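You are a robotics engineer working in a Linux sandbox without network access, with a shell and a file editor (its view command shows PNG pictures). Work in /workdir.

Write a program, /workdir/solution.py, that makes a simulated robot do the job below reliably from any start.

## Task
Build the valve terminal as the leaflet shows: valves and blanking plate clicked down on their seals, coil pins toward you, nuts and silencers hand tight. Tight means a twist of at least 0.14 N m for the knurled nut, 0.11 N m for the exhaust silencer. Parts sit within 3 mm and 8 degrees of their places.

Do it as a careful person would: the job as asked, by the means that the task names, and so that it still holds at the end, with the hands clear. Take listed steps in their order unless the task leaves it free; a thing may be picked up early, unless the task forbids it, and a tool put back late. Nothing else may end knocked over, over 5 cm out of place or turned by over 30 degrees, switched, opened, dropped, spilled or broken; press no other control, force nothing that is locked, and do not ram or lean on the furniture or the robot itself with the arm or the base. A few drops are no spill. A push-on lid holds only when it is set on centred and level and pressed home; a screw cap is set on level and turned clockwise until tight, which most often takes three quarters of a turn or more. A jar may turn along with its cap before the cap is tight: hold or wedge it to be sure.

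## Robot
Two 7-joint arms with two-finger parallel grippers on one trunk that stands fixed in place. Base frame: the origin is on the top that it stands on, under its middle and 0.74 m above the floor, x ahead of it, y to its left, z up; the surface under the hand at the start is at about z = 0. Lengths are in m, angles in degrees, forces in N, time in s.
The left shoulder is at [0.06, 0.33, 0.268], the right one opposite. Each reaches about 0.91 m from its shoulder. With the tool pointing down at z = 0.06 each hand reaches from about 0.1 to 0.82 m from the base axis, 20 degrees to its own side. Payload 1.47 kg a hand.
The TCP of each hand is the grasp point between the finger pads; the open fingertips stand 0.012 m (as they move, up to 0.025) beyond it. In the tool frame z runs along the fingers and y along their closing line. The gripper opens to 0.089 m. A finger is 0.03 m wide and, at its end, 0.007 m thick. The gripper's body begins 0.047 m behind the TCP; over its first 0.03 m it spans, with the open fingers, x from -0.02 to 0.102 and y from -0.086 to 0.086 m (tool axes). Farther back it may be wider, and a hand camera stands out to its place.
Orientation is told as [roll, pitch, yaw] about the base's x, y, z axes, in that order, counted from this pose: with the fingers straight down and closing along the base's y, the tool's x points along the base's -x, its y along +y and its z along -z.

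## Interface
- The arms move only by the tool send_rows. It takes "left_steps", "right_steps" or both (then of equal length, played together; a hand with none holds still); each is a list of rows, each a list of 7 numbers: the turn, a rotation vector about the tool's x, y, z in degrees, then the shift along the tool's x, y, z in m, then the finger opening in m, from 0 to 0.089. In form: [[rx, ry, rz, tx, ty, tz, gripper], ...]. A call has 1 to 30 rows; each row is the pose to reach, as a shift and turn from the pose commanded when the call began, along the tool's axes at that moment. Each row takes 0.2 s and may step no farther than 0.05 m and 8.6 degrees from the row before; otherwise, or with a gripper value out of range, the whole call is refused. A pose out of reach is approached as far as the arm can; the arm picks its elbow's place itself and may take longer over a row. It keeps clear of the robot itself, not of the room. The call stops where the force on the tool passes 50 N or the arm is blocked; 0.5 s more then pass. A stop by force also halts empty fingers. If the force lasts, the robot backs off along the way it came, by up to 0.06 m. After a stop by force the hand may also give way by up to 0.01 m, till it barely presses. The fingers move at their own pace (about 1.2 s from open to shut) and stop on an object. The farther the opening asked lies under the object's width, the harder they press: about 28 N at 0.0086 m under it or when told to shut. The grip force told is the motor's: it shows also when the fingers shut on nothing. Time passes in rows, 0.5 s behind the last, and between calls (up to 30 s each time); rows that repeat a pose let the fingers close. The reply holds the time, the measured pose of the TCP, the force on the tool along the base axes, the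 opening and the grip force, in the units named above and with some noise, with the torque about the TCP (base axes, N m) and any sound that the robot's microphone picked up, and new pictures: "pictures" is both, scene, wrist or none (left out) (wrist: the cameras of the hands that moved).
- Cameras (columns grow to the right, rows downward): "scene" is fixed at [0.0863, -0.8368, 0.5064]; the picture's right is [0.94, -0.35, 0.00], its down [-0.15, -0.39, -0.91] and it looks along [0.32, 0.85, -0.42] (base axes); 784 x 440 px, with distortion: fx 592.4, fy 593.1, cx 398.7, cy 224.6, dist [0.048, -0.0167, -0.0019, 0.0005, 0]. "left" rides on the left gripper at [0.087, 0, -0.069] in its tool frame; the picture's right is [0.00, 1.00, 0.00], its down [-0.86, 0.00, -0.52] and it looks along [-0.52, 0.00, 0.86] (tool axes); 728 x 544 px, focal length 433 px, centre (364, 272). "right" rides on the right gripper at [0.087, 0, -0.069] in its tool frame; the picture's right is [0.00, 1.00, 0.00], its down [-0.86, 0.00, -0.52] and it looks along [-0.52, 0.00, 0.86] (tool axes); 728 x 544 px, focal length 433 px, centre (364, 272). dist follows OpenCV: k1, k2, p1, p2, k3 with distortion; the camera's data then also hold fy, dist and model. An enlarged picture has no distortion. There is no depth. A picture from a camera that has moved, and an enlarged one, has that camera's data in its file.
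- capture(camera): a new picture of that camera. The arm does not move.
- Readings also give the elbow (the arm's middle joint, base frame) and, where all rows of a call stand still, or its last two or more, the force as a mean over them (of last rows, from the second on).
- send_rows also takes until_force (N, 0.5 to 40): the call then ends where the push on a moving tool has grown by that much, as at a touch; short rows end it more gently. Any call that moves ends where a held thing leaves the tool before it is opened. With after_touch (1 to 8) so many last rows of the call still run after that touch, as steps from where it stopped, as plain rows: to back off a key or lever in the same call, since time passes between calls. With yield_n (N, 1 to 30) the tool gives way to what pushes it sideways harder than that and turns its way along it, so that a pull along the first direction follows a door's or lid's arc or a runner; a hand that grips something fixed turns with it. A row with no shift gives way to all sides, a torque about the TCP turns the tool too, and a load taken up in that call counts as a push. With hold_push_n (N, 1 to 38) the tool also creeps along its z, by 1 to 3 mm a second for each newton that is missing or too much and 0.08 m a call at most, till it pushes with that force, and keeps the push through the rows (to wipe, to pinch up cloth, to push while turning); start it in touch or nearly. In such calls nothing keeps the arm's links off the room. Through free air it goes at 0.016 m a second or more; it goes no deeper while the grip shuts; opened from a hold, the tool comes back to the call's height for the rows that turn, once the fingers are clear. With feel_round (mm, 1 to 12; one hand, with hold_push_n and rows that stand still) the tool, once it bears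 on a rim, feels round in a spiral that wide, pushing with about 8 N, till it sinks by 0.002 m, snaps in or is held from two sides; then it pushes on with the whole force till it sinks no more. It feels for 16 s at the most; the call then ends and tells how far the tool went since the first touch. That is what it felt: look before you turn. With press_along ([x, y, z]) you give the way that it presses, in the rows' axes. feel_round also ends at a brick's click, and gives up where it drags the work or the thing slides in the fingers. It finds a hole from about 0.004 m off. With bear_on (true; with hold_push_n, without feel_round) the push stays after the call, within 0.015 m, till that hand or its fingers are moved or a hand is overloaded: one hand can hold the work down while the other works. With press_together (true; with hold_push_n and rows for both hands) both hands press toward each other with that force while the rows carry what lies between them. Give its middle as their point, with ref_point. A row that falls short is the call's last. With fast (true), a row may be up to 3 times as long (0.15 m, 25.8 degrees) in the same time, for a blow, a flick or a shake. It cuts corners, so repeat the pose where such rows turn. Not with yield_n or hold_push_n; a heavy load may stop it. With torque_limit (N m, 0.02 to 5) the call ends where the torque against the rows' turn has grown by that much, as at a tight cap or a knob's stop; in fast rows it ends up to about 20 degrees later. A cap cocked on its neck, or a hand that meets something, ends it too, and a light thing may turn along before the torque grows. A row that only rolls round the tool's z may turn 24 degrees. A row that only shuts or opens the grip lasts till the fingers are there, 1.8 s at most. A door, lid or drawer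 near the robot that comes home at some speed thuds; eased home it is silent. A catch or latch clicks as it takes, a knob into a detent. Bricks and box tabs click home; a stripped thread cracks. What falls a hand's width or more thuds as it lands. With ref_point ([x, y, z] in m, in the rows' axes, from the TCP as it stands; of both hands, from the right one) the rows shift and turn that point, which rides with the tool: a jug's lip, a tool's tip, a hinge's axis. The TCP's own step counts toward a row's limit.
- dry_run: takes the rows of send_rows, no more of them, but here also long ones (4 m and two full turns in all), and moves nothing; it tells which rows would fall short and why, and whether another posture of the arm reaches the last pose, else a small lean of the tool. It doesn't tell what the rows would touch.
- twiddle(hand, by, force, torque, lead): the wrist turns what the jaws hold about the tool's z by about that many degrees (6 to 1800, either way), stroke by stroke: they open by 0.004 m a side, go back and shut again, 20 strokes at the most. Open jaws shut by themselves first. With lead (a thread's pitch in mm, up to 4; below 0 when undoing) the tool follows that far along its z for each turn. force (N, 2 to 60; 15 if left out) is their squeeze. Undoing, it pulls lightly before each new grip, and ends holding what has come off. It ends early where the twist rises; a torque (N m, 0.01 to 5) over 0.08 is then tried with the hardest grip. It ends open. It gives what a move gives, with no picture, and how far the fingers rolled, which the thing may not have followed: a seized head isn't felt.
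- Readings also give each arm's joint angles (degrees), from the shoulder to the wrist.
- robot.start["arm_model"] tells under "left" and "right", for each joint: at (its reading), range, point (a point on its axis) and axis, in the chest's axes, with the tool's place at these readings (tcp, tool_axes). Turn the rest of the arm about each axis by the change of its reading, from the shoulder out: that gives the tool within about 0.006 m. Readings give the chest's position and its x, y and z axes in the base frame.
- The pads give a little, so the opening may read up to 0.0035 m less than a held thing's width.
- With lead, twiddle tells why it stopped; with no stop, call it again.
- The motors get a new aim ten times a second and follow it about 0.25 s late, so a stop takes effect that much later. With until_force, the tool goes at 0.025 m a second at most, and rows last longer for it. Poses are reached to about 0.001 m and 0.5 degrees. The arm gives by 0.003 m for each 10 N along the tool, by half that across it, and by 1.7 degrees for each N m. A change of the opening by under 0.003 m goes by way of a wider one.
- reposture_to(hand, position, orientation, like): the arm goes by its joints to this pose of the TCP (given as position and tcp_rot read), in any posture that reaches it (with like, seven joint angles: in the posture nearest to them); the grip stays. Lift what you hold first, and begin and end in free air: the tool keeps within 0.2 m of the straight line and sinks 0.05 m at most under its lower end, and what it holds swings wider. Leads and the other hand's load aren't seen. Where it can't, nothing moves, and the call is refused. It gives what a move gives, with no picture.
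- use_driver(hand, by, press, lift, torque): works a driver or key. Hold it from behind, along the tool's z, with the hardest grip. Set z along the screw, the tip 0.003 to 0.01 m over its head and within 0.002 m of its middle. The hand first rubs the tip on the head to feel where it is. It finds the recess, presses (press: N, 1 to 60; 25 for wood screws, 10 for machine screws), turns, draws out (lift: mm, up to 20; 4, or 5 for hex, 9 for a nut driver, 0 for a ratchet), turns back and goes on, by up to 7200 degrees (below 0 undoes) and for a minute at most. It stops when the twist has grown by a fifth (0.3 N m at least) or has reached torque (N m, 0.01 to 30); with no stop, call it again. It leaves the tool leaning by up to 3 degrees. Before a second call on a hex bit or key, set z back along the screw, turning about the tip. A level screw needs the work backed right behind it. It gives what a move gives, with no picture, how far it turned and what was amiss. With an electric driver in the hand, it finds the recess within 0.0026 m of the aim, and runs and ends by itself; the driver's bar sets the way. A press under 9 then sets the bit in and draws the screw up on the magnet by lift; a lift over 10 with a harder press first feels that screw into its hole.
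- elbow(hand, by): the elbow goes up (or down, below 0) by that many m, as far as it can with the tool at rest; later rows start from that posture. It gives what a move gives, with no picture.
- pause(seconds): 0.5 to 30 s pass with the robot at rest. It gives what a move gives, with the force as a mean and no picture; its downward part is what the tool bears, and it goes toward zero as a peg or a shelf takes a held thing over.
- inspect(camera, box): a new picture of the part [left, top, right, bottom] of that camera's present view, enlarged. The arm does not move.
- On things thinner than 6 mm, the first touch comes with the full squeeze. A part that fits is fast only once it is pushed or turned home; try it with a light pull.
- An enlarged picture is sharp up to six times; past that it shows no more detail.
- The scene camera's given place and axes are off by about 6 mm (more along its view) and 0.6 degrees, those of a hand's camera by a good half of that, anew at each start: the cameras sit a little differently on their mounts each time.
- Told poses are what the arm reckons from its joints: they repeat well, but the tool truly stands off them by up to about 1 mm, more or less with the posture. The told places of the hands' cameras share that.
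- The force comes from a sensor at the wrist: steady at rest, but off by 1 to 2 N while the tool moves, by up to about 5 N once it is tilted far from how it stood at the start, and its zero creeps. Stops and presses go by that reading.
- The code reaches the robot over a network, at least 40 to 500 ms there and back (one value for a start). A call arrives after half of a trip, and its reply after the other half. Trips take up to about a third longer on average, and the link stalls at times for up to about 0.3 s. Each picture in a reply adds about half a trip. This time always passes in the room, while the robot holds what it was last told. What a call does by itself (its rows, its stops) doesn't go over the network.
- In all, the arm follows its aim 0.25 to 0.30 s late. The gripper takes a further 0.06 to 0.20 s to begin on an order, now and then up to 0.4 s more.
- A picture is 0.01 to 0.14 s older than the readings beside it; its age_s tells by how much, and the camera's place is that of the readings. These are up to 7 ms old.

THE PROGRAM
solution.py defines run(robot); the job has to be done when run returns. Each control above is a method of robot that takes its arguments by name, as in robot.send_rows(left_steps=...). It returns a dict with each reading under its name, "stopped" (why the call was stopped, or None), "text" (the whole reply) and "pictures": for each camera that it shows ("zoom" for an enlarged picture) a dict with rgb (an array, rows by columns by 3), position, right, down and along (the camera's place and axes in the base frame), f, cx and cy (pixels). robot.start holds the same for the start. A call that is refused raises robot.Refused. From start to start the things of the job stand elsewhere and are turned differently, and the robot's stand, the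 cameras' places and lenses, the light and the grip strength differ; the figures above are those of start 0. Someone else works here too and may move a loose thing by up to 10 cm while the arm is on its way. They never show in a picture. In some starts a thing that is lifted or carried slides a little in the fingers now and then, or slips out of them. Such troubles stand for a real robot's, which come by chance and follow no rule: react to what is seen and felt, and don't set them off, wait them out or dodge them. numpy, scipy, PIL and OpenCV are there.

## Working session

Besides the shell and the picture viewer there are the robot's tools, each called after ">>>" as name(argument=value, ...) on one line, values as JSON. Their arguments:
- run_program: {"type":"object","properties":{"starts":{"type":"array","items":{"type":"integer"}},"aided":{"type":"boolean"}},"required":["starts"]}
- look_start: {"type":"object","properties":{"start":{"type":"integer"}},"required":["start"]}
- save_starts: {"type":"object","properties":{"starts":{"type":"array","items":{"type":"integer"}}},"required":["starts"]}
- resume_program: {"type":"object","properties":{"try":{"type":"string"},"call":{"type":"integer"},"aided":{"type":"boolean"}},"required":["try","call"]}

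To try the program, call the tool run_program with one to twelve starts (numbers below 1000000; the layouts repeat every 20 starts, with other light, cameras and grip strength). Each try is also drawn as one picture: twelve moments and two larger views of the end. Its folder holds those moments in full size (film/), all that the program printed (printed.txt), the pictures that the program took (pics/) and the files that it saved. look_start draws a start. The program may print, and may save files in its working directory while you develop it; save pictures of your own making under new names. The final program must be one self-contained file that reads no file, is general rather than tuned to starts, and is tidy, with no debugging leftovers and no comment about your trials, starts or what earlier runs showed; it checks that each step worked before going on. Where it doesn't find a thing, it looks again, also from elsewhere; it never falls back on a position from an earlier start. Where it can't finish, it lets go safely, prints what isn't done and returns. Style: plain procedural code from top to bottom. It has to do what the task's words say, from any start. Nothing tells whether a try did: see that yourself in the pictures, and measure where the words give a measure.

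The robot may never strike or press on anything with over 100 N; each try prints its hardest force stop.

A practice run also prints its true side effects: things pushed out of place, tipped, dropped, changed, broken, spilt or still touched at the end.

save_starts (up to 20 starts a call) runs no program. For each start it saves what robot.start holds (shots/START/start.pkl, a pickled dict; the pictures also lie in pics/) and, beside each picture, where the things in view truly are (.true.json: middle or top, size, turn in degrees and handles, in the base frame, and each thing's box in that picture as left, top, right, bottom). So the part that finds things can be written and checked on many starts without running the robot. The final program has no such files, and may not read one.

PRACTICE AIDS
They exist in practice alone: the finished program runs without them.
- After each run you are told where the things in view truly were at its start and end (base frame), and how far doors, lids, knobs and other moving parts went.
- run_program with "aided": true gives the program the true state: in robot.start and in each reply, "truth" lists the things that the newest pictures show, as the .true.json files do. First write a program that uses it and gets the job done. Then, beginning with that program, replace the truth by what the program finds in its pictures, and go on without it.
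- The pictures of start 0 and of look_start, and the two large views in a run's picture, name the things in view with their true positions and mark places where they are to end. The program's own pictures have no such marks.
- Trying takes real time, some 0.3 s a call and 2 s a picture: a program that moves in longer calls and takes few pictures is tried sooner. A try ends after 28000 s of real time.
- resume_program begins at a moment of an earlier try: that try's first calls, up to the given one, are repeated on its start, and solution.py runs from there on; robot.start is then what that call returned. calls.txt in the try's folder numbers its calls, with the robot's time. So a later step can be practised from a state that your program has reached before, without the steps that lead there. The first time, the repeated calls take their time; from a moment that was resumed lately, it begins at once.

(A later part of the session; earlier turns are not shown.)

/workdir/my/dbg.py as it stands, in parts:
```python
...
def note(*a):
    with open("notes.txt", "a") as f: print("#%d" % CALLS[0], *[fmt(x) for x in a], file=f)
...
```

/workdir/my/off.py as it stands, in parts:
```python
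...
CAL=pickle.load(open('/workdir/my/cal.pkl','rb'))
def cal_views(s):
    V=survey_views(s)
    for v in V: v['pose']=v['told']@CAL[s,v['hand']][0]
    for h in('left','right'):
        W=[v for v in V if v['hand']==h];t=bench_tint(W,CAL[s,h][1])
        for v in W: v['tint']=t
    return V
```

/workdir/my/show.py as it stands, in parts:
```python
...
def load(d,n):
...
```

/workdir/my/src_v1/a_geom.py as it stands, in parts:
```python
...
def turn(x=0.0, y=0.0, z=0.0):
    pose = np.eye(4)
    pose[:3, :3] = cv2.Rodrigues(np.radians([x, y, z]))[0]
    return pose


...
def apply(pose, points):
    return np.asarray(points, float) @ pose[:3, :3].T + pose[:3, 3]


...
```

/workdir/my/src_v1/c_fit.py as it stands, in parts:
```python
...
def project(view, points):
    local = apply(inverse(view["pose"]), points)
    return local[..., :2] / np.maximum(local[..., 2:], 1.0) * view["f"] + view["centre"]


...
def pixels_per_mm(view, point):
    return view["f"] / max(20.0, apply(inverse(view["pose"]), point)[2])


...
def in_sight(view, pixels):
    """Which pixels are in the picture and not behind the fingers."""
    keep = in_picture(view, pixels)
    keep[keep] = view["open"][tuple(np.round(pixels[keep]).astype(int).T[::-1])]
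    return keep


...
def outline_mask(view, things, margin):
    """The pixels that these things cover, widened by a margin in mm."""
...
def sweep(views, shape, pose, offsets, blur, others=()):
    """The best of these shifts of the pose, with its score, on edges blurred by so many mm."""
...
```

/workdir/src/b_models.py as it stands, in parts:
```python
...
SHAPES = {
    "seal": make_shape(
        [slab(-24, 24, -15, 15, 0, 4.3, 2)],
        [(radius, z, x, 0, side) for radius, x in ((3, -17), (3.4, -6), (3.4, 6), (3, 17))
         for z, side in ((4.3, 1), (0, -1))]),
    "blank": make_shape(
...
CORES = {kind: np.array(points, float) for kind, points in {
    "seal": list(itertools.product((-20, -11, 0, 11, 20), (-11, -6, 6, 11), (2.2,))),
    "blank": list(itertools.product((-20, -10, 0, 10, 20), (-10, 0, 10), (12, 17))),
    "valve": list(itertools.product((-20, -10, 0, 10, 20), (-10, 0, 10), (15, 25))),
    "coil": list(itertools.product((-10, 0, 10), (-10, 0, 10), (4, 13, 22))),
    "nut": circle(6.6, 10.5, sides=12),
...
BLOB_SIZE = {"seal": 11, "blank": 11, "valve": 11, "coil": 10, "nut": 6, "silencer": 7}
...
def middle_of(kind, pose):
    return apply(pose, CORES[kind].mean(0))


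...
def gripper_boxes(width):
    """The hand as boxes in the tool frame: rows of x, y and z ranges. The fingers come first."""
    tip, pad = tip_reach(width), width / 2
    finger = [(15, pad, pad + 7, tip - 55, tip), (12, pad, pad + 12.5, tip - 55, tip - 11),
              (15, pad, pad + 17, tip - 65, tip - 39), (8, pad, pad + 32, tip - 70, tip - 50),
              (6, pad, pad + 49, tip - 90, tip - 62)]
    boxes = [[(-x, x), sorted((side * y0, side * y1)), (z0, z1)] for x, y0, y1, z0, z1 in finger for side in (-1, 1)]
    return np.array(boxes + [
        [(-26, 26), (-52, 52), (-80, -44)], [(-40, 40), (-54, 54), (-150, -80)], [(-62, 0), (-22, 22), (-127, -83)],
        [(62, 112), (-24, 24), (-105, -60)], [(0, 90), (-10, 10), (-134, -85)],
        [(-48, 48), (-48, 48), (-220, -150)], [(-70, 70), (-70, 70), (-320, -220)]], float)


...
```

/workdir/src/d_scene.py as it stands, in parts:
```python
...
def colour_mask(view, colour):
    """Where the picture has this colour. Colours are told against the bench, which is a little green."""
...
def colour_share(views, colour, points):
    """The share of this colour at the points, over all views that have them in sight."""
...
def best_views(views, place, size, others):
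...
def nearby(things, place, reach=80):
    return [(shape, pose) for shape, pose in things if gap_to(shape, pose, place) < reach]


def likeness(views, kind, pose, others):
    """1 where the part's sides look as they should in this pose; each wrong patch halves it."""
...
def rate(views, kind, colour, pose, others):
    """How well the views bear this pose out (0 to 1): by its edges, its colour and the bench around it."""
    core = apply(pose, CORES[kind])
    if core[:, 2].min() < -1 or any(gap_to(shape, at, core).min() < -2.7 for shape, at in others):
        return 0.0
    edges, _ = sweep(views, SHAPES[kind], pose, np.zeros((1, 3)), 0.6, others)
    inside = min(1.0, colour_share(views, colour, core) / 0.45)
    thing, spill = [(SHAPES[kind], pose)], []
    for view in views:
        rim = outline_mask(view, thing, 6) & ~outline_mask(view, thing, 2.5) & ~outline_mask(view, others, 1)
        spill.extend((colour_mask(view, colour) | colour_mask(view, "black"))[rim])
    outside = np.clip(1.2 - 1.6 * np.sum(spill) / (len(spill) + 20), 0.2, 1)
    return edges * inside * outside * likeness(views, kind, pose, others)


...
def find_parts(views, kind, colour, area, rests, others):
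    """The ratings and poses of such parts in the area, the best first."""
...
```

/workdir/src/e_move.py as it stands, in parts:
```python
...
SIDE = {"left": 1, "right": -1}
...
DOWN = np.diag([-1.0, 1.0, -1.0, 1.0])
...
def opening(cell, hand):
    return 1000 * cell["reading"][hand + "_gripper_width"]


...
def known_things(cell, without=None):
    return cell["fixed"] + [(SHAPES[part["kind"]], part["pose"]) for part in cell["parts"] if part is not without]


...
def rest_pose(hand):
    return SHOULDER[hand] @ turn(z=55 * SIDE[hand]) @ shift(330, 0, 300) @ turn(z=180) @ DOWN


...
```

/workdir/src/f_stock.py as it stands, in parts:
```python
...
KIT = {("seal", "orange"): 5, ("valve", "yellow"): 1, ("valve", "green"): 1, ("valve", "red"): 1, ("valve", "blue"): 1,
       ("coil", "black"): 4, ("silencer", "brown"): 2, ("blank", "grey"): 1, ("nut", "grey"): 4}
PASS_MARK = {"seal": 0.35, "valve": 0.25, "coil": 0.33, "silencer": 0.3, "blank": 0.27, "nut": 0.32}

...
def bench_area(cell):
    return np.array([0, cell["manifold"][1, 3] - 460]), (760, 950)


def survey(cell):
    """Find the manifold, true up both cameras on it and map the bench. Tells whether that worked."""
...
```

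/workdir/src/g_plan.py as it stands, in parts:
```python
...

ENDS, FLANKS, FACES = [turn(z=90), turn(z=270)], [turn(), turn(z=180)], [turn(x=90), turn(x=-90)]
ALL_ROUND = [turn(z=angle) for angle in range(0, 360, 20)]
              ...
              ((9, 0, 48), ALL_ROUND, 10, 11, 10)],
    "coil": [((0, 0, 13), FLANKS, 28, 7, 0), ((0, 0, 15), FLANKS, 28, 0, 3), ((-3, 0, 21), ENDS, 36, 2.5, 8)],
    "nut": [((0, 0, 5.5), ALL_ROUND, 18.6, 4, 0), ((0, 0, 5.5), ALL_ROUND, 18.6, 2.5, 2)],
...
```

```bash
        across = skin[(np.abs(skin[:, 0]) < 16) & (skin[:, 2] < depth + 2), 1]
        if skin[:, 2].min() < depth - 3 and len(across):
            width = np.ptp(across)
            take = facing @ shift(0, across.min() + width / 2, depth - tip_reach(width))
            square = np.abs((inverse(pose) @ take)[:3, 1]).max()
            yield inverse(pose) @ take, width, 45 + width / 8 + 40 * (1 - square) - depth / 2 + abs(aside) / 3


def strain(hand, pose):
    """How awkward a pose is for the arm."""
    reach = apart(pose @ shift(z=-200), SHOULDER[hand])
    return max(0, abs(wrist_roll(hand, pose)) - 110) ** 2 / 300 + max(0, 290 - reach, reach - 590) ** 2 / 900


def crowding(cloud, poses, width, opened):
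    """A drawback that grows as the opened hand comes near the obstacles at these poses."""
    boxes, tips = gripper_boxes(opened), lowest(poses[0], gripper_boxes(width))
    cloud = cloud[cloud[:, 2] > tips - 0.5]
    room = np.inf if lowest(poses[0], boxes[2:]) > 2 and tips > -2 else -np.inf
    for pose in poses:
        if room > -1:
            room = min(room, clearance(cloud, pose, boxes))
    return max(0, 5 - room) ** 2 if room > -1 else np.inf


def stand_off(pose, width):
    """The pose from which the hand looks at a part before it goes in: back along the fingers."""
    back = pose @ shift(z=-70)
    return shift(z=max(0, HEADROOM - lowest(back, gripper_boxes(width))) * (lean(pose @ DOWN) < 20)) @ back


def free_spots(cell, hand, part):
    """A few places on the bench, well apart and with room for the hand, where a part can be put down."""
    spots = apply(cell["manifold"], list(itertools.product(range(-150, 101, 25), range(-325, 401, 25), [0])))
    room, _ = cKDTree(obstacles(cell, part)[:, :2]).query(spots[:, :2])
    reach = np.linalg.norm(spots - SHOULDER[hand][:3, 3], axis=1)
    costs = np.maximum(0, 80 - room) ** 2 / 3 + np.linalg.norm(spots - part["pose"][:3, 3], axis=1) / 4 + abs(reach - 420)
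    chosen = []
    for spot in spots[np.argsort(costs)][:60]:
        if all(np.linalg.norm(spot - other) > 70 for other in chosen):
            chosen.append(spot)
    return [shift(*spot) for spot in chosen[:4]]


def releases(part, grasp):
    """How the part could be let go on the bench so that it comes to rest upright, or a step nearer to that.

    Gives a drawback, its pose in the fingers and its pose at rest: it may tip the last bit by itself.
    """
    kind, corners = part["kind"], SHAPES[part["kind"]]["edges"][:, :3]
    halfway = {"coil": [(0, 90)], "blank": [(90, 0), (-90, 0)], "valve": [(0, -90), (90, 0), (-90, 0)]}.get(kind, [])
    for tilt, short in itertools.product([(0, 0)] + halfway * int(lean(part["pose"]) > 60), (0, -15, 15, -30, 30)):
        rest = resting(kind, tilt)
        axis = (rest @ grasp)[:3, 1]
        held, further = (turn(*(angle * axis)) @ rest for angle in (short, short + 12 * np.sign(short)))
        heights = [middle_of(kind, pose)[2] - apply(pose, corners)[:, 2].min() for pose in (held, further)]
        same = any(tilt) and rest[2, :3] @ part["pose"][2, :3] > 0.9
        if abs(axis[2]) < 0.1 and heights[1] >= heights[0] and lean(held @ grasp @ DOWN) < 76 and not same:
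            pivot = corners[apply(held, corners)[:, 2].argmin()]
            held = shift(*(apply(rest, pivot) - apply(held, pivot))) @ held
            yield REGRASP + lean(rest) / 6 + lean(held @ grasp @ DOWN) / 12 + abs(short) / 8, held, rest


def goals(cloud, part, plan, seat, spots):
    """Where this grasp can bring the part, with the drawback of each: to its seat or to a free spot."""
    kind, hand, grasp, width = part["kind"], plan["hand"], plan["grasp"], plan["width"]
    found = []
    if mountable(part, grasp):
        angles = range(0, 360, SYMMETRY[kind]) if SYMMETRY[kind] > 1 else [105 - wrist_roll(hand, seat @ grasp)]
        for angle, short in itertools.product(angles, SLIDES.get(kind, (0,))):
            goal = seat @ turn(z=angle)
            cost = short / 15 + crowding(cloud, [shift(z=short) @ goal @ grasp], width, width + 7) / 20
            found.append((cost, {"goal": goal, "rest": goal, "short": short, "direct": True}))
    for (cost, held, rest), spot in itertools.product(releases(part, grasp), spots):
        for roll in (0,) if lean(held @ grasp @ DOWN) < 20 else range(-120, 121, 60):
            at = spot @ turn(z=roll - wrist_roll(hand, spot @ held @ grasp))
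            leave = at @ held @ grasp
            found.append((cost + crowding(cloud, [leave, leave @ shift(z=-65)], width, width + 30),
                          {"goal": at @ held, "rest": at @ rest, "short": 0, "direct": False}))
    roll = wrist_roll(hand, part["pose"] @ grasp)
    return sorted(((cost + strain(hand, end["goal"] @ grasp) + abs(roll - wrist_roll(hand, end["goal"] @ grasp)) / 300, end)
                   for cost, end in found if cost < np.inf), key=first)


def mountable(part, grasp):
    return lean(part["pose"]) < 5 and lean(grasp @ DOWN) < 1 and not (part["kind"] == "valve" and grasp[2, 3] > 50)


def plans(cell, part, seat, rough):
    """The ways to take the part, each with its goals, the best first. A rough grasp has no goals."""
    kind, pose, cloud = part["kind"], part["pose"], obstacles(cell, part)
    spots = {hand: free_spots(cell, hand, part) for hand in SIDE}
    holds = [(*hold, True) for hold in rough_grasps(kind, pose)]
    holds += [] if rough else [(*hold, False) for hold in grasps(kind, pose)]
    drafts = []
    for hand, (grasp, width, drawback, anyhow) in itertools.product(SIDE, holds):
        cost = drawback + strain(hand, pose @ grasp) + parked(cell, hand)
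        least = cost + REGRASP * (not anyhow and not mountable(part, grasp))
        drafts.append((least, len(drafts), cost, {"hand": hand, "grasp": grasp, "width": width, "rough": anyhow}, None))
    heapq.heapify(drafts)
    while drafts and drafts[0][0] < 130:
        _, number, cost, plan, ends = heapq.heappop(drafts)
        if ends is not None:
            yield dict(plan, cost=cost), [end for _, end in ends]  #dbg yield plan, [end for _, end in ends]
            continue
        width, take, ends = plan["width"], pose @ plan["grasp"], []
        cost += crowding(cloud, [take, take @ shift(z=-30), stand_off(take, width + PLAY)], width, width + PLAY)
        if cost < np.inf and clearance(SHAPES[kind]["skin"], plan["grasp"], gripper_boxes(width + 3)) > -0.5:
            if not plan["rough"]:
                ends = goals(cloud, part, plan, seat, spots[plan["hand"]])
                cost += ends[0][0] if ends else np.inf
            heapq.heappush(drafts, (cost, number, cost, plan, ends))


def choose_plan(cell, part, seat, rough):
    """The best plan that the arm can follow, or None."""
    cloud, refused = obstacles(cell, part), []
    for plan, ends in itertools.islice(plans(cell, part, seat, rough), 150):
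        hand, take, boxes = plan["hand"], part["pose"] @ plan["grasp"], gripper_boxes(plan["width"] + PLAY)
        if any(hand == other and angle_between(take, pose) < 10 for other, pose in refused):
            continue
        give_way(cell, hand)
        above = stand_off(take, plan["width"] + PLAY)
        for end in ends[:1] * 2 + [end for end in ends[1:4] if end["direct"] == ends[0]["direct"]] or [{}] * 2:
            way = route(hand, cell["aim"][hand], above, cloud, boxes) + [take]
            if end:
                leave = end["goal"] @ plan["grasp"]
                way += route(hand, above, shift(z=70) @ leave, cloud, boxes) + [leave]
            if in_reach(cell, hand, way):
                note("plan", hand, "rough" if plan["rough"] else "direct" if end["direct"] else "put down", plan["cost"], "w", plan["width"], part["pose"], take @ DOWN, *([leave @ DOWN, end["goal"], end["short"]] if end else []))  #dbg
                return {**plan, **end}
            park(cell, hand)
        refused.append((hand, take))
    return None
E
cat > src/h_job.py <<'E'
# ---------------------------------------------------------------- handling one part

SQUEEZE = {"seal": 6.0}
# How far above its seat a part first meets the pins, the stem or the port.
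ENTRY = {"seal": 12, "blank": 8, "valve": 8, "coil": 36, "nut": 9, "silencer": 11}
# The torque to tighten to (N m) and the length of the thread.
THREADS = {"nut": (0.2, 7.5), "silencer": (0.18, 5.0)}
LEAD = 1.25


def holding(cell, hand, width):
    return cell["reading"][hand + "_gripper_force"] > 4 and max(1, width - 5) < opening(cell, hand) < width + 3


def heard(cell, sound):
    return any(row.startswith("heard") and sound in row for row in cell["reading"]["text"].splitlines())


def measure_held(cell, part, view, sliding):
    """Find how the part sits in the fingers. Tells whether the picture bears that out."""
    tool, kind, fingers = view["fingers"][1], part["kind"], [view["fingers"]]
    views = [dict(view, open=np.ones_like(view["open"]))]
    guesses = [(*sweep(views, SHAPES[kind], tool @ part["held"], lattice(1.5, 0.5, tool[:3, :2].T), 0.6, fingers),
                [3, 1, 0.1, 0.2, 0.3])]
    for tilt in (0, -6, 6, -12, 12) if sliding else ():
        pose = moved(tool @ part["held"], tool @ shift(z=15), [0, 0, 0, 0, tilt, 0])
        score, pose = sweep(views, SHAPES[kind], pose, lattice(12, 1, tool[:3, 0:3:2].T), 0.6, fingers)
        guesses.append((0.9 * score, pose, [5, 1, 5, 0.5, 10]))
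    _, pose, freedom = max(guesses, key=first)
    pose, share = refine(views, SHAPES[kind], pose, np.array(freedom + [2 * (SYMMETRY[kind] > 1)]), (1.5, 1, 0.6), fingers, tool)
    note("held", share, likeness(views, kind, pose, fingers), "change", (inverse(tool) @ pose)[:3, 3] - part["held"][:3, 3], rotation_vector(inverse(tool) @ pose @ inverse(part["held"])), [g[0] for g in guesses])  #dbg
    part["held"] = inverse(tool) @ pose
    return share > 0.45 and likeness(views, kind, pose, fingers) > 0.6


def back_away(cell, hand, width):
    """Open the fingers a little and draw the hand back from what it held."""
    set_grip(cell, hand, width + 7)
    glide(cell, hand, cell["aim"][hand] @ shift(z=-20), 8)
    glide(cell, hand, cell["aim"][hand] @ shift(z=-45))


def comes_free(cell, hand):
    """Raise what the hand grips a little, with no more than a light pull. Tells whether it came along."""
    return glide(cell, hand, shift(z=12) @ cell["aim"][hand], 4, until_force=12)


def approach(cell, part, plan):
    """Go to the part and look at it once more. Gives the pose to grip it in, or None if it isn't as planned."""
    hand, planned = plan["hand"], part["pose"]
    cell["grip"][hand] = min(WIDE, plan["width"] + PLAY)
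    arrived = travel(cell, hand, stand_off(planned @ plan["grasp"], cell["grip"][hand]))
    view = look(cell, hand)
    seen = any(other is part for other in take_stock(cell, [view]))
    note("close look", arrived, seen, (part["pose"] - planned)[:3, 3], angle_between(planned, part["pose"]), truth_gap(cell, part["kind"], part["pose"]))  #dbg
    take = part["pose"] @ plan["grasp"]
    if not (arrived and seen) or apart(planned, part["pose"]) > 6 or angle_between(planned, part["pose"]) > 8:
        return None
    if clearance(obstacles(cell, part), take, gripper_boxes(cell["grip"][hand])) < -2:
        return None
    return shift(*(cell["aim"][hand] - view["fingers"][1])[:3, 3]) @ take


def pick_up(cell, part, plan, take):
    """Grip the part and lift it. Tells whether the hand holds it."""
    hand, above = plan["hand"], cell["aim"][plan["hand"]]
    if not glide(cell, hand, take, 5, until_force=7) and not plan["rough"]:
        if np.linalg.norm((cell["aim"][hand] - take)[:3, 3]) > 3:
            glide(cell, hand, above)
            return False
    set_grip(cell, hand, 0 if plan["rough"] else plan["width"] - SQUEEZE.get(part["kind"], 10.0))
    part["held"] = inverse(plan["grasp"])
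    if plan["rough"]:
        plan["width"] = opening(cell, hand) + 1
    elif holding(cell, hand, plan["width"]):
        view = look(cell, hand)
        part["held"][2, 3] = (inverse(view["fingers"][1]) @ part["pose"])[2, 3]
        measure_held(cell, part, view, False)
    if holding(cell, hand, plan["width"]) and comes_free(cell, hand) and glide(cell, hand, above, 15):
        return True
    note("no hold", opening(cell, hand))  #dbg
    back_away(cell, hand, max(plan["width"], opening(cell, hand)))
    return False


def as_seen(cell, view, seat, others):
    """Where this view shows the seat, going by the edges of the manifold and the mounted parts near it."""
    things = [(SHAPES["manifold"], cell["manifold"])]
    things += [(SHAPES[part["kind"]], part["pose"]) for part in cell["parts"] if part["mounted"]]
    edges = np.vstack([np.c_[apply(pose, shape["edges"][:, :3]),
                             (shape["edges"][:, 3:12].reshape(-1, 3) @ pose[:3, :3].T).reshape(-1, 9),
                             shape["edges"][:, 12]] for shape, pose in things])
    near = np.linalg.norm(edges[:, :2] - seat[:2, 3], axis=1) < (24 if seat[2, 3] > 50 else 65)
    marks = {"edges": edges[near], "corners": seat[None, :3, 3],
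             "planes": [planes @ inverse(pose) for shape, pose in things for planes in shape["planes"]]}
    _, error = sweep([view], marks, np.eye(4), lattice(3, 0.5), 0.6, others)
    error, share = refine([view], marks, error, np.array([3, 3, 0.3, 0, 0, 0]), (1.2, 0.8, 0.6), others)
    note("marks", share, error[:3, 3])  #dbg
    return error @ seat if share > 0.4 else seat


def aim(cell, part, plan):
    """Bring the held part right above its goal, by what the camera shows of both. Gives the goal as seen, or None."""
    hand, kind, goal = plan["hand"], part["kind"], plan["goal"]
    moved_on = travel(cell, hand, shift(z=ENTRY[kind] + 22) @ goal @ inverse(part["held"]), part)
    for attempt in range(5):
        if not (moved_on and holding(cell, hand, plan["width"])):
            return None
        view = look(cell, hand)
        if not measure_held(cell, part, view, True) and plan["direct"]:
            return None
        now = view["fingers"][1] @ part["held"]
        if plan["direct"] and attempt < 2:
            goal = as_seen(cell, view, plan["goal"], [view["fingers"], (SHAPES[kind], now)])
        note("off", (now - goal)[:3, 3], rotation_vector(now @ inverse(goal)))  #dbg
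        over = shift(z=ENTRY[kind] + 6) @ goal
        straight = angle_between(now, over) < (1.5 if attempt else 0.7)
        if attempt == 4 or straight and attempt and apart(now, over) < (0.5 if plan["direct"] else 3):
            break
        change = shift(*(over - now)[:3, 3]) if straight else over @ inverse(now)
        moved_on = glide(cell, hand, change @ cell["aim"][hand], 5)
    return goal


def height_above(cell, hand, part, goal):
    return (tool_pose(cell, hand) @ part["held"] - goal)[2, 3]


def lower(cell, hand, part, goal, force, beyond):
    """Lower the part toward the goal, and so far beyond it, until it bears."""
    glide(cell, hand, shift(z=-height_above(cell, hand, part, goal) - beyond) @ cell["aim"][hand], 1.5, until_force=force)
    note("lowered", (tool_pose(cell, hand) @ part["held"] - goal)[:3, 3], cell["reading"][hand + "_contact_force"])  #dbg


def feel_in(cell, hand, force):
    send(cell, hand, [cell["aim"][hand]] * 3, hold_push_n=force, feel_round=3)
    cell["aim"][hand] = tool_pose(cell, hand)


def slide_on(cell, part, plan, goal):
    """Thread a seal onto its pins or a coil onto its stem. Tells whether it went on."""
    hand, release = plan["hand"], shift(z=plan["short"]) @ goal
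    lower(cell, hand, part, release, 5, 2)
    if height_above(cell, hand, part, release) > 2.5 and holding(cell, hand, plan["width"]):
        feel_in(cell, hand, 8)
        note("felt", (tool_pose(cell, hand) @ part["held"] - goal)[:3, 3])  #dbg
        glide(cell, hand, shift(z=max(0, -1 - height_above(cell, hand, part, release))) @ cell["aim"][hand], 3)
    return height_above(cell, hand, part, release) < 2.5


def click_down(cell, part, plan, goal):
    """Press a valve or the blanking plate onto its seal. Tells whether it latched."""
    hand = plan["hand"]
    lower(cell, hand, part, goal, 10, 5)
    for force in (15, 25):
        if not heard(cell, "snap") and holding(cell, hand, plan["width"]):
            feel_in(cell, hand, force)
            note("felt", (tool_pose(cell, hand) @ part["held"] - goal)[:3, 3])  #dbg
    return heard(cell, "snap") or height_above(cell, hand, part, goal) < 1.5 and not comes_free(cell, hand)


def screw_tight(cell, part, plan, goal):
    """Start a nut or silencer on its thread and turn it clockwise. Tells whether it came tight."""
    hand, width, (torque, length) = plan["hand"], plan["width"], THREADS[part["kind"]]
    lower(cell, hand, part, goal, 3.5, 0)
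    if height_above(cell, hand, part, goal) > length + 3 and holding(cell, hand, width):
        feel_in(cell, hand, 4)
        note("felt", (tool_pose(cell, hand) @ part["held"] - goal)[:3, 3])  #dbg
    if height_above(cell, hand, part, goal) > length + 3 or not holding(cell, hand, width):
        return False
    axis = cell["aim"][hand] @ shift(*part["held"][:2, 3])
    sweep_left = 160 + SIDE[hand] * cell["reading"][hand + "_joint angles"][6]
    send(cell, hand, [moved(cell["aim"][hand], axis, [0, 0, 0, 0, 0, angle]) for angle in np.arange(8, sweep_left, 8)],
         hold_push_n=3, torque_limit=torque)
    note("first", height_above(cell, hand, part, goal), cell["reading"][hand + "_contact_force"])  #dbg
    cell["aim"][hand][2, 3] = tool_pose(cell, hand)[2, 3]
    set_grip(cell, hand, width + 7)
    grip_height = {"nut": 2.5, "silencer": 32}[part["kind"]] + tip_reach(width)
    for count in range(7):
        rise = max(length - 2 * LEAD * count, 2 * LEAD)
        ready = shift(*axis[:2, 3], goal[2, 3] + grip_height + rise) @ turn(z=bearing(hand, axis) + 220) @ DOWN
        send(cell, hand, line(hand, cell["aim"][hand], ready, 10, 18) + [ready], fast=True)
        if not command(cell, "twiddle", hand=hand, by=720, lead=LEAD, torque=torque):
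            return False
        cell["aim"][hand], cell["grip"][hand] = tool_pose(cell, hand), opening(cell, hand)
        note("twiddle", extra(cell["reading"]), cell["reading"]["stopped"], tool_pose(cell, hand) @ DOWN)  #dbg
        if "rose to the torque" in cell["reading"]["text"] and 2 * LEAD * (count + 1) > length - 2:
            return True
    return False


FASTEN = {"seal": slide_on, "coil": slide_on, "valve": click_down, "blank": click_down,
          "nut": screw_tight, "silencer": screw_tight}


def sits(cell, view, part, seat):
    """Whether the view shows the part on its seat."""
    kind, others = part["kind"], nearby(known_things(cell, part), seat[:3, 3])
    seat = as_seen(cell, view, seat, [(SHAPES[kind], seat)])
    _, pose = sweep([view], SHAPES[kind], seat, lattice(2, 0.5), 0.6, others)
    pose, share = refine([view], SHAPES[kind], pose, np.array([3, 3, 0.5, 2, 2, 5 * (SYMMETRY[kind] > 1)]), (1.5, 1, 0.7), others)
    note("sits", share, likeness([view], kind, pose, others), (pose - seat)[:3, 3], rotation_vector(pose @ inverse(seat)), truth_near(cell, kind, middle_of(kind, seat)))  #dbg
    return (share > 0.35 and apart(pose, seat) < 2.2 and angle_between(pose, seat) < 6
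            and likeness([view], kind, pose, others) > 0.6)


def set_aside(cell, part, plan):
    """Put what the hand holds down on a free spot, just as it is held. Gives that place."""
    hand = plan["hand"]
    spot, now = free_spots(cell, hand, part)[0], cell["aim"][hand]
    over = spot @ shift(z=90) @ shift(*-now[:3, 3]) @ now
    over = moved(over, spot, [0, 0, 0, 0, 0, -wrist_roll(hand, over)])
    if travel(cell, hand, over, part):
        down = shift(z=-lowest(over, gripper_boxes(plan["width"]))) @ over
        glide(cell, hand, down, 3, until_force=4)
    note("set aside", cell["aim"][hand] @ DOWN)  #dbg


def deliver(cell, part, plan):
    """Carry the held part to its goal and leave it there. Tells whether it is where the plan wanted it."""
    hand, width, placed = plan["hand"], plan["width"], False
    for _ in range(0 if plan["rough"] else 3):
        goal = aim(cell, part, plan) if holding(cell, hand, width) and not placed else None
        if goal is None:
            continue
        if plan["direct"]:
            placed = FASTEN[part["kind"]](cell, part, plan, goal)
        else:
            lower(cell, hand, part, goal, 4, 3)
            placed = True
        if not placed and holding(cell, hand, width) and not comes_free(cell, hand):
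            set_grip(cell, hand, width + 7)
    if not placed and holding(cell, hand, opening(cell, hand)):
        set_aside(cell, part, plan)
    back_away(cell, hand, width)
    if placed and plan["direct"] and not sits(cell, look(cell, hand), part, plan["rest"]):
        return any(sits(cell, view, part, plan["rest"]) for view in look_round(cell, plan["rest"][:3, 3], 180))
    return placed


def install(cell, kind, colour, seat):
    """Fetch a part of this sort and mount it on the seat. Tells whether that worked."""
    for attempt in range(20):
        if not loose_parts(cell, kind, colour):
            search_everywhere(cell, kind, colour)
        if not loose_parts(cell, kind, colour):
            return False
        for hand in SIDE:
            if twisted(cell, hand):
                park(cell, hand)
        part, plan = next_move(cell, kind, colour, seat, attempt in (6, 10, 14))
        if plan is None:
            return False
        take = approach(cell, part, plan)
        if take is None:
            continue
        if pick_up(cell, part, plan, take) and deliver(cell, part, plan):
            part.update(pose=plan["rest"], mounted=plan["direct"])
            if part["mounted"]:
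                return True
        else:
            forget(cell, part)
            search(cell, kind, colour, [cell["aim"][plan["hand"]][:3, 3], part["pose"][:3, 3]])
    return False


def next_move(cell, kind, colour, seat, rough):
    """A part to take and the plan for it: one of this sort, or else one that is in their way."""
    wanted = sorted(loose_parts(cell, kind, colour), key=lambda part: apart(part["pose"], seat))
    for part in wanted:
        plan = choose_plan(cell, part, seat, rough)
        if plan:
            return part, plan
    return None, None


# ---------------------------------------------------------------- the job

STATIONS = {"yellow": 2, "green": 1, "red": -1, "blue": -2}


def steps():
    """The leaflet's steps in order: the part, its colour and its seat on the manifold."""
    valves = [(colour, PITCH * station) for colour, station in STATIONS.items()]
    return ([("seal", "orange", shift(0, PITCH * station, DECK)) for station in range(2, -3, -1)]
            + [("blank", "grey", shift(0, 0, 34.4))]
            + [("valve", colour, shift(0, y, 34.4)) for colour, y in valves]
            + [("coil", "black", shift(9, y, 64.4)) for _, y in valves]
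            + [("nut", "grey", shift(9, y, 91.3)) for _, y in valves]
            + [("silencer", "brown", shift(0, y, 19.3)) for y in (122, -122)])


def run(robot):
    cell = {"robot": robot, "reading": robot.start, "parts": [], "fixed": [(SHAPES["robot"], np.eye(4))],
            "clutter": np.zeros((0, 3)), "backdrop": {}, "mount": dict.fromkeys(SIDE, np.eye(4)),
            "tint": dict.fromkeys(SIDE), "grip": dict.fromkeys(SIDE, WIDE)}
    cell["aim"] = {hand: tool_pose(cell, hand) for hand in SIDE}
    left = steps()
    left, resumed = resume(cell, left)  #dbg
    if resumed or survey(cell):  #dbg if survey(cell):
        while left:
            kind, colour, seat = left[0]
            checkpoint(cell, left)  #dbg
            if not install(cell, kind, colour, cell["manifold"] @ seat):
                break
            left.pop(0)
    for hand in SIDE:
        park(cell, hand)
    print("Not done: " + ", ".join(f"{colour} {kind}" for kind, colour, _ in left) if left else "The terminal is built.")
E
python3 - <<'E'
s=open('/workdir/my/dbg.py').read()
s=s.replace('''("robot", "reading", "parts", "fixed")}''','''("robot", "reading", "parts", "fixed", "backdrop")}''')
s=s.replace('''def checkpoint(''','''def truth_near(cell, kind, place):
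    T = LAST[0].get("truth") or []
    T = T["things"] if isinstance(T, dict) else T
    T = [t for t in T if t["name"] == NAMES[kind] and np.linalg.norm(np.array(t["centre"]) * 1000 - place) < 60]
    t = min(T, key=lambda t: np.linalg.norm(np.array(t["centre"]) * 1000 - place), default=None)
    return "TRUE %s y%s t%s" % ([round(x * 1000) for x in t["centre"]], t.get("yaw", -90) + 90, t.get("tilt")) if t else ""
LAST = [{}]
def checkpoint(''')
s=s.replace('''            return getattr(self.r, name)(**k)''','''            r = getattr(self.r, name)(**k)
            if name == "capture": LAST[0] = r
            return r''')
open('/workdir/my/dbg.py','w').write(s)
s=open('/workdir/my/t2.py').read()
s=s.replace("'mount':{},","'mount':{},'backdrop':{},").replace("plans(cell,part,seat)","plans(cell,part,seat,False)")
s=s.replace("(P[0][1]['hand'][0],P[0][0],'' if P[0][1]['direct'] else '*t%.0f'%lean(P[0][1]['grasp']@DOWN))","(P[0][0]['hand'][0],P[0][0]['cost'],'ROUGH' if P[0][0]['rough'] else ('s' if P[0][1][0]['short']>9 else '') if P[0][1][0]['direct'] else '*t%.0f'%lean(P[0][0]['grasp']@DOWN))")
s=s.replace("if a[0]=='rejected' or a[0]=='found' and a[3]<.4","if a[0]=='rejected' and a[3]>.2 or a[0]=='found' and a[3]<.4")
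open('/workdir/my/t2.py','w').write(s)
E
cd /workdir; my/build.py; (python3 my/t2.py 1 2 3 5 6 9 > /tmp/a.txt 2>&1 & python3 my/t2.py 10 12 13 15 17 19 > /tmp/b.txt 2>&1; wait); cat /tmp/a.txt /tmp/b.txt
```

```text
1619 lines
found blank grey 0.32 <424.4 -153.9 0.0 y0> True
1 20 [] t 13
   sea:r1 sea:r1 sea:r4 sea:r1 sea:r1 bla:l1 val:r1 val:r1 val:l1 val:l26 coi:l2 coi:l4s coi:r2 coi:l8s nut:l1 nut:r24*t15 nut:r1 nut:r2 sil:l1 sil:l1 t 10
rejected blank grey 0.25 <465.6 -230.0 0.0 y-0> True
2 20 [] t 13
   sea:l1 sea:l1 sea:r1 sea:r2 sea:r1 bla:l1 val:r1 val:l12 val:l1 val:l1 coi:r2 coi:r31*t15 coi:l2 coi:r5s nut:l1 nut:l1 nut:l4 nut:r14 sil:l1 sil:l1 t 9
found valve blue 0.36 <181.1 225.1 0.0 y-9> True
rejected blank grey 0.27 <498.5 -413.2 0.0 y-0> True
3 20 [] t 14
   sea:r1 sea:r4 sea:r6 sea:r1 sea:l1 bla:l1 val:l2 val:l2 val:l4 val:r1 coi:l2 coi:l9 coi:l7 coi:r3s nut:l1 nut:l1 nut:l1 nut:l1 sil:r1 sil:r1 t 11
found blank grey 0.37 <558.0 331.8 0.0 y31> True
found blank grey 0.27 <471.0 -363.0 0.0 y0> True
5 20 [] t 13
   sea:r7 sea:r1 sea:r1 sea:r1 sea:r7 bla:l1 val:l1 val:r6 val:r12 val:r23*t15 coi:l13 coi:r9 coi:r3 coi:r6s nut:l1 nut:l1 nut:l1 nut:l1 sil:l26*t30 sil:r2 t 15
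found blank grey 0.39 <562.0 196.4 0.0 y64> True
found blank grey 0.31 <475.0 -305.5 0.0 y-0> True
6 20 [] t 13
   sea:r1 sea:r1 sea:r1 sea:l1 sea:l1 bla:l1 val:l1 val:r2 val:l2 val:l1 coi:l5 coi:r39 coi:l3 coi:r3s nut:l1 nut:l1 nut:r1 nut:l1 sil:l1 sil:r1 t 11
found blank grey 0.31 <474.6 -104.8 0.0 y0> True
9 20 [] t 13
   sea:r2 sea:r1 sea:r1 sea:r1 sea:r2 bla:l1 val:l1 val:l29*t30 val:l2 val:l3 coi:l2 coi:r3s coi:r4 coi:r3s nut:l1 nut:r2 nut:r1 nut:l1 sil:l1 sil:r24*t30 t 9
found blank grey 0.38 <326.4 419.6 0.0 y97> True
found blank grey 0.27 <521.6 -362.0 0.0 y0> True
10 20 [] t 12
   sea:r1 sea:l1 sea:r1 sea:r1 sea:r1 bla:l1 val:l2 val:l1 val:r5 val:r1 coi:l2 coi:l3s coi:r4 coi:r5s nut:r1 nut:r2 nut:r1 nut:r2 sil:l1 sil:r1 t 7
found blank grey 0.40 <300.1 566.3 0.0 y84> True
found blank grey 0.31 <475.3 -5.8 0.0 y0> True
12 20 [] t 12
   sea:l9 sea:l6 sea:l2 sea:l1 sea:l10 bla:l1 val:l4 val:l1 val:r27 val:l2 coi:l15 coi:l3s coi:l2 coi:l29 nut:l1 nut:l1 nut:r2 nut:l1 sil:l1 sil:l1 t 8
found valve yellow 0.34 <149.5 -83.3 0.0 y87> True
found coil black 0.33 <128.4 374.7 0.0 y41> True
rejected blank grey 0.25 <521.4 -513.5 0.0 y0> True
13 20 ['MISS valve'] t 14
   sea:r1 sea:r1 sea:l7 sea:l1 sea:l1 bla:l1 val:l1 val:r18 val:r2 val:r1 coi:r2 coi:r6s coi:l2 coi:r12s nut:l3 nut:l1 nut:l1 nut:l1 sil:l1 sil:r1 t 9
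found blank grey 0.37 <455.8 265.4 0.0 y0> True
rejected blank grey 0.25 <469.2 -513.0 0.0 y0> True
15 20 [] t 12
   sea:l2 sea:l1 sea:l1 sea:l1 sea:l1 bla:l1 val:l2 val:r4 val:l20*t15 val:r24*t0 coi:r2 coi:l21*t15 coi:l28*t15 coi:r3s nut:l7 nut:r2 nut:r1 nut:l28*t30 sil:l1 sil:l4 t 11
found blank grey 0.40 <459.6 540.5 0.0 y34> True
found blank grey 0.28 <464.8 -4.2 0.0 y-0> True
17 20 [] t 12
   sea:l7 sea:l3 sea:l2 sea:l8 sea:l5 bla:l1 val:l1 val:l1 val:l21 val:l2 coi:l8 coi:l3s coi:r3 coi:l12 nut:l1 nut:l1 nut:l1 nut:l3 sil:l1 sil:l1 t 12
found blank grey 0.28 <465.1 -378.4 0.0 y0> True
19 20 [] t 14
   sea:l1 sea:l1 sea:l1 sea:l1 sea:l2 bla:r1 val:r1 val:r20*t15 val:l2 val:l1 coi:r2 coi:r9s coi:l3 coi:r13s nut:l1 nut:l1 nut:r5 nut:l14 sil:l1 sil:r1 t 8
```

```bash
cd /workdir && sed -i 's/\[(-70, 70), (-70, 70), (-320, -220)\]/[(-55, 55), (-55, 55), (-320, -220)]/' src/b_models.py && cat > my/t4.py <<'E'
exec(open('/workdir/my/off.py').read())
ims=[]
for s,c in [(1,(424.4,-153.9,10)),(6,(475,-305.5,10)),(15,(455.8,265.4,10))]:
    V=cal_views(s);c=np.array(c);print(s,CAL[s,'left'][1][:2,3])
    W=sorted([v for v in V if in_sight(v,project(v,c[None]))[0]],key=lambda v:-pixels_per_mm(v,c))
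    row=[]
    for v in (W*5)[:5]:
        im=(255*(v['rgb'][:,:,::-1]/255)**.7).astype(np.uint8);u=project(v,c);r=int(55*pixels_per_mm(v,c))
        row.append(cv2.resize(cv2.getRectSubPix(im,(2*r,2*r),tuple(map(float,u))),(220,220)))
    ims.append(np.hstack(row))
cv2.imwrite('my/t.png',np.vstack(ims))
E
python3 my/t4.py
```

```text
1 [340.09  70.6 ]
6 [389.31 -80.57]
15 [340.19 -78.98]
```

View /workdir/my/t.png

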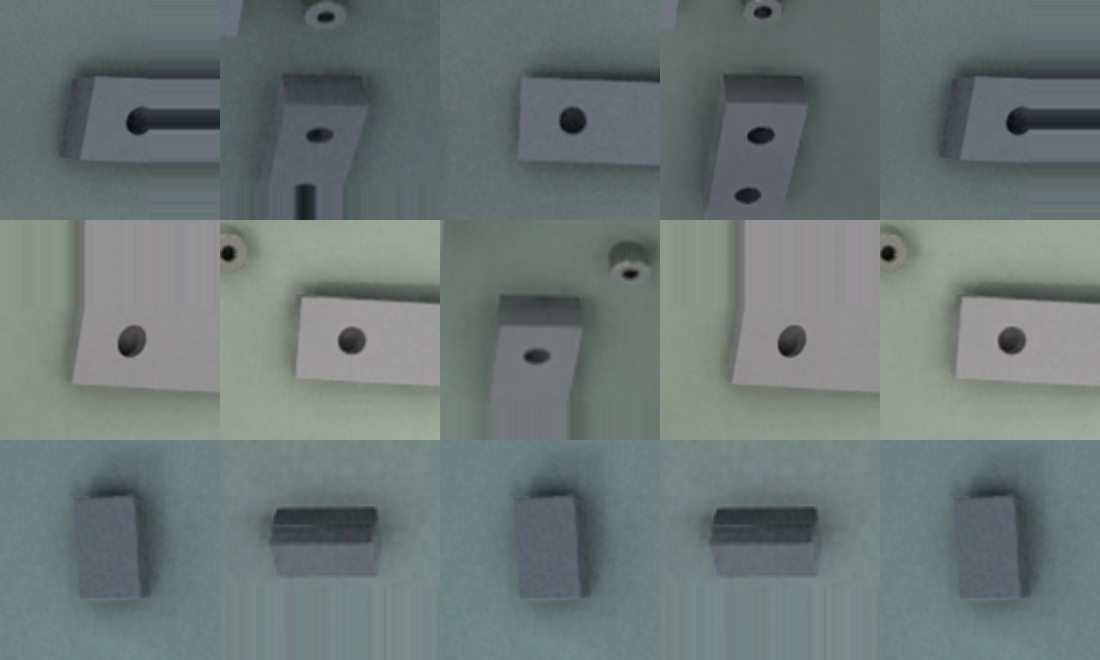

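```bash
cd /workdir && cat > my/t5.py <<'E'
exec(open('/workdir/my/off.py').read())
R={}
def parts_of(views,kind,colour,pose,others):
    others=nearby(others,middle_of(kind,pose));views=best_views(views,middle_of(kind,pose),BLOB_SIZE[kind],others)
    edges, _ = sweep(views, SHAPES[kind], pose, np.zeros((1, 3)), 0.6, others)
    thing, spill,own = [(SHAPES[kind], pose)], [],[]
    for view in views:
        rim = outline_mask(view, thing, 6) & ~outline_mask(view, thing, 2.5) & ~outline_mask(view, others, 1)&view['open']
        spill.extend(colour_mask(view, "black")[rim]);own.extend(colour_mask(view,colour)[rim])
    return edges,colour_share(views,colour,apply(pose,CORES[kind])),np.mean(own),np.mean(spill),likeness(views,kind,pose,others)
for s in map(int,sys.argv[1:]):
    V=cal_views(s);M=CAL[s,'left'][1]
    cell={"parts": [], "fixed": [(SHAPES["robot"], np.eye(4))],"clutter": np.zeros((0, 3)),'mount':{},'backdrop':{},'tint':{},'aim':{h:rest_pose(h) for h in SIDE}}
    look_from=lambda c,h,p:[v for v in V if v['hand']==h][:len(p)]
    find_manifold=lambda v:M;note=lambda *a:0
    def newcomers(cell,views,kind,colour,rests):
        F=find_parts(views, kind, colour, bench_area(cell), rests, known_things(cell));n=KIT[kind,colour]
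        for i,(sc,P) in enumerate(F[:n+2]):
            if i<n or sc>.17: R.setdefault((kind,i<n),[]).append((sc,*parts_of(views,kind,colour,P,known_things(cell))))
        return [P for _,P in F[:n]]
    survey(cell)
pickle.dump(R,open('/tmp/r%s.pkl'%sys.argv[1],'wb'))
E
(python3 my/t5.py 1 2 3 5 6 9 & python3 my/t5.py 10 12 13 15 17 19; wait); cat > my/t6.py <<'E'
import pickle,numpy as np
np.set_printoptions(precision=2,suppress=True,linewidth=170)
A=pickle.load(open('/tmp/r1.pkl','rb'));B=pickle.load(open('/tmp/r10.pkl','rb'))
for k in sorted(set(A)|set(B)):
    X=np.array(A.get(k,[])+B.get(k,[]));print(k,len(X),X.min(0),np.median(X,0),X.max(0))
    if k==('blank',False):print(X[X[:,0]>.22])
E
python3 my/t6.py
```

```text
('blank', False) 24 [0.22 0.29 0.43 0.19 0.   1.  ] [0.26 0.37 0.8  0.26 0.01 1.  ] [0.32 0.55 1.   0.49 0.11 1.  ]
[[0.32 0.34 0.67 0.23 0.   1.  ]
 [0.22 0.42 0.83 0.41 0.03 1.  ]
 [0.25 0.29 0.73 0.23 0.   1.  ]
 [0.24 0.49 1.   0.42 0.07 1.  ]
 [0.27 0.5  0.97 0.4  0.03 1.  ]
 [0.26 0.3  0.69 0.22 0.   1.  ]
 [0.27 0.55 1.   0.43 0.03 1.  ]
 [0.24 0.29 0.67 0.23 0.   1.  ]
 [0.31 0.37 0.77 0.22 0.   1.  ]
 [0.27 0.41 1.   0.29 0.08 1.  ]
 [0.31 0.34 0.7  0.22 0.   1.  ]
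 [0.29 0.46 0.9  0.33 0.03 1.  ]
 [0.27 0.55 1.   0.44 0.03 1.  ]
 [0.25 0.29 0.7  0.23 0.   1.  ]
 [0.31 0.33 0.7  0.23 0.   1.  ]
 [0.24 0.48 1.   0.41 0.06 1.  ]
 [0.25 0.5  1.   0.4  0.11 1.  ]
 [0.24 0.29 0.7  0.22 0.   1.  ]
 [0.25 0.5  1.   0.41 0.06 1.  ]
 [0.25 0.29 0.43 0.19 0.02 1.  ]
 [0.28 0.31 0.7  0.19 0.   1.  ]
 [0.25 0.37 1.   0.49 0.   1.  ]
 [0.28 0.33 0.7  0.23 0.   1.  ]
 [0.26 0.37 1.   0.3  0.03 1.  ]]
('blank', True) 12 [0.37 0.37 1.   0.   0.   1.  ] [0.4 0.4 1.  0.  0.  1. ] [0.46 0.46 1.   0.   0.   1.  ]
('coil', False) 1 [0.33 0.   0.    nan  nan 1.  ] [0.33 0.   0.    nan  nan 1.  ] [0.33 0.   0.    nan  nan 1.  ]
('coil', True) 48 [0.52 0.57 0.39 0.   0.   1.  ] [0.69 0.69 0.58 0.   0.   1.  ] [0.76 0.76 0.81 0.01 0.01 1.  ]
('nut', False) 2 [0.17 0.28 0.5  0.34 0.03 1.  ] [0.18 0.29 0.54 0.34 0.04 1.  ] [0.19 0.31 0.58 0.35 0.05 1.  ]
('nut', True) 48 [0.44 0.46 0.92 0.   0.   1.  ] [0.57 0.57 1.   0.   0.   1.  ] [0.69 0.69 1.   0.   0.   1.  ]
('seal', True) 60 [0.59 0.59 1.   0.   0.05 1.  ] [0.73 0.74 1.   0.   0.11 1.  ] [0.78 0.78 1.   0.   0.21 1.  ]
('silencer', True) 24 [0.43 0.43 0.95 0.   0.   1.  ] [0.54 0.54 1.   0.   0.   1.  ] [0.6  0.6  1.   0.   0.02 1.  ]
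('valve', True) 48 [0.34 0.34 0.62 0.   0.   1.  ] [0.56 0.56 0.89 0.   0.   1.  ] [0.68 0.68 0.97 0.14 0.02 1.  ]
numpy/_core/fromnumeric.py:3860: RuntimeWarning: Mean of empty slice.
  return _methods._mean(a, axis=axis, dtype=dtype,
numpy/_core/_methods.py:144: RuntimeWarning: invalid value encountered in scalar divide
  ret = ret.dtype.type(ret / rcount)
```

```bash
cd /workdir && python3 - <<'E'
def sub(f,a,b):
    s=open(f).read();assert s.count(a)==1,(f,a,s.count(a));open(f,'w').write(s.replace(a,b))
f='src/d_scene.py'
sub(f,"""        spill.extend((colour_mask(view, colour) | colour_mask(view, "black"))[rim])
    outside = np.clip(1.2 - 1.6 * np.sum(spill) / (len(spill) + 20), 0.2, 1)
""","""        spill.extend((colour_mask(view, colour) | colour_mask(view, "black"))[rim & view["open"]])
    outside = np.clip(1.2 - (3.3 if kind == "blank" else 1.6) * np.sum(spill) / (len(spill) + 20), 0.2, 1)
""")
sub('src/f_stock.py','"coil": 0.33','"coil": 0.36')
sub('src/g_plan.py',"""ENDS, FLANKS, FACES = [turn(z=90), turn(z=270)], [turn(), turn(z=180)], [turn(x=90), turn(x=-90)]""","""ENDS, FLANKS, FACES = [turn(z=90), turn(z=270)], [turn(), turn(z=180)], [turn(x=90), turn(x=-90)]""")
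sub('src/g_plan.py',"""((-3, 0, 21), ENDS, 36, 2.5, 8)],""","""((-3, 0, 21), ENDS, 36, 2.5, 8),
             ((0, 0, 13.3), FACES, 26.7, 7, 0)],""")
E
cat > my/pdrop.py <<'E'
import random
RNG = random.Random()
_rows_for, _send = rows_for, send
DROP = [None]; DROPS = [0]
def rows_for(cell, hand, poses):
    r = _rows_for(cell, hand, poses)
    if DROP[0] is not None:
        for row in r[hand + "_steps"][DROP[0]:]: row[6] = min(0.089, (opening(cell, hand) + 5) / 1000)
    return r
def send(cell, hand, poses, **options):
    f, names = sys._getframe(), []
    while f: names.append(f.f_code.co_name); f = f.f_back
    carrying = cell["reading"][hand + "_gripper_force"] > 4 and opening(cell, hand) > 3 and set(options) <= {"fast"} and "set_grip" not in names
    p = 0.25 if "pick_up" in names else 0.75 if "travel" in names and "aim" in names else 0.7 if "aim" in names else 0
    if carrying and DROPS[0] < 1 and RNG.random() < p:
        DROPS[0] += 1
        k = RNG.randrange(0, max(1, min(len(poses), 26) - 2))
        DROP[0] = k
        _send(cell, hand, (poses + poses[-1:] * 4)[:k + 4], **options)
        DROP[0] = None
        note("DROP", names[1:3], cell["aim"][hand] @ DOWN)
        _send(cell, hand, [cell["aim"][hand]] * 3)
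        return False
    return _send(cell, hand, poses, **options)
_checkpoint = checkpoint
def checkpoint(cell, left):
    DROPS[0] = 0; RNG.seed(int(cell["manifold"][1, 3] * 1000) + len(left))
    _checkpoint(cell, left)
_steps = steps
def steps():
    s = _steps()
    return [s[i] for i in (0, 1, 2, 5, 6, 7, 10, 11, 14, 18, 19)]
_install = install
def install(cell, kind, colour, seat):
    done = _install(cell, kind, colour, seat)
    if not done: note("FAILED", kind, colour); print("failed", kind, colour)
    return done or kind in ("blank", "nut", "silencer") or kind == "coil" and sum(p["mounted"] for p in cell["parts"] if p["kind"] == "coil")
E
my/build.py my/pdrop.py
```

```text
1658 lines
```

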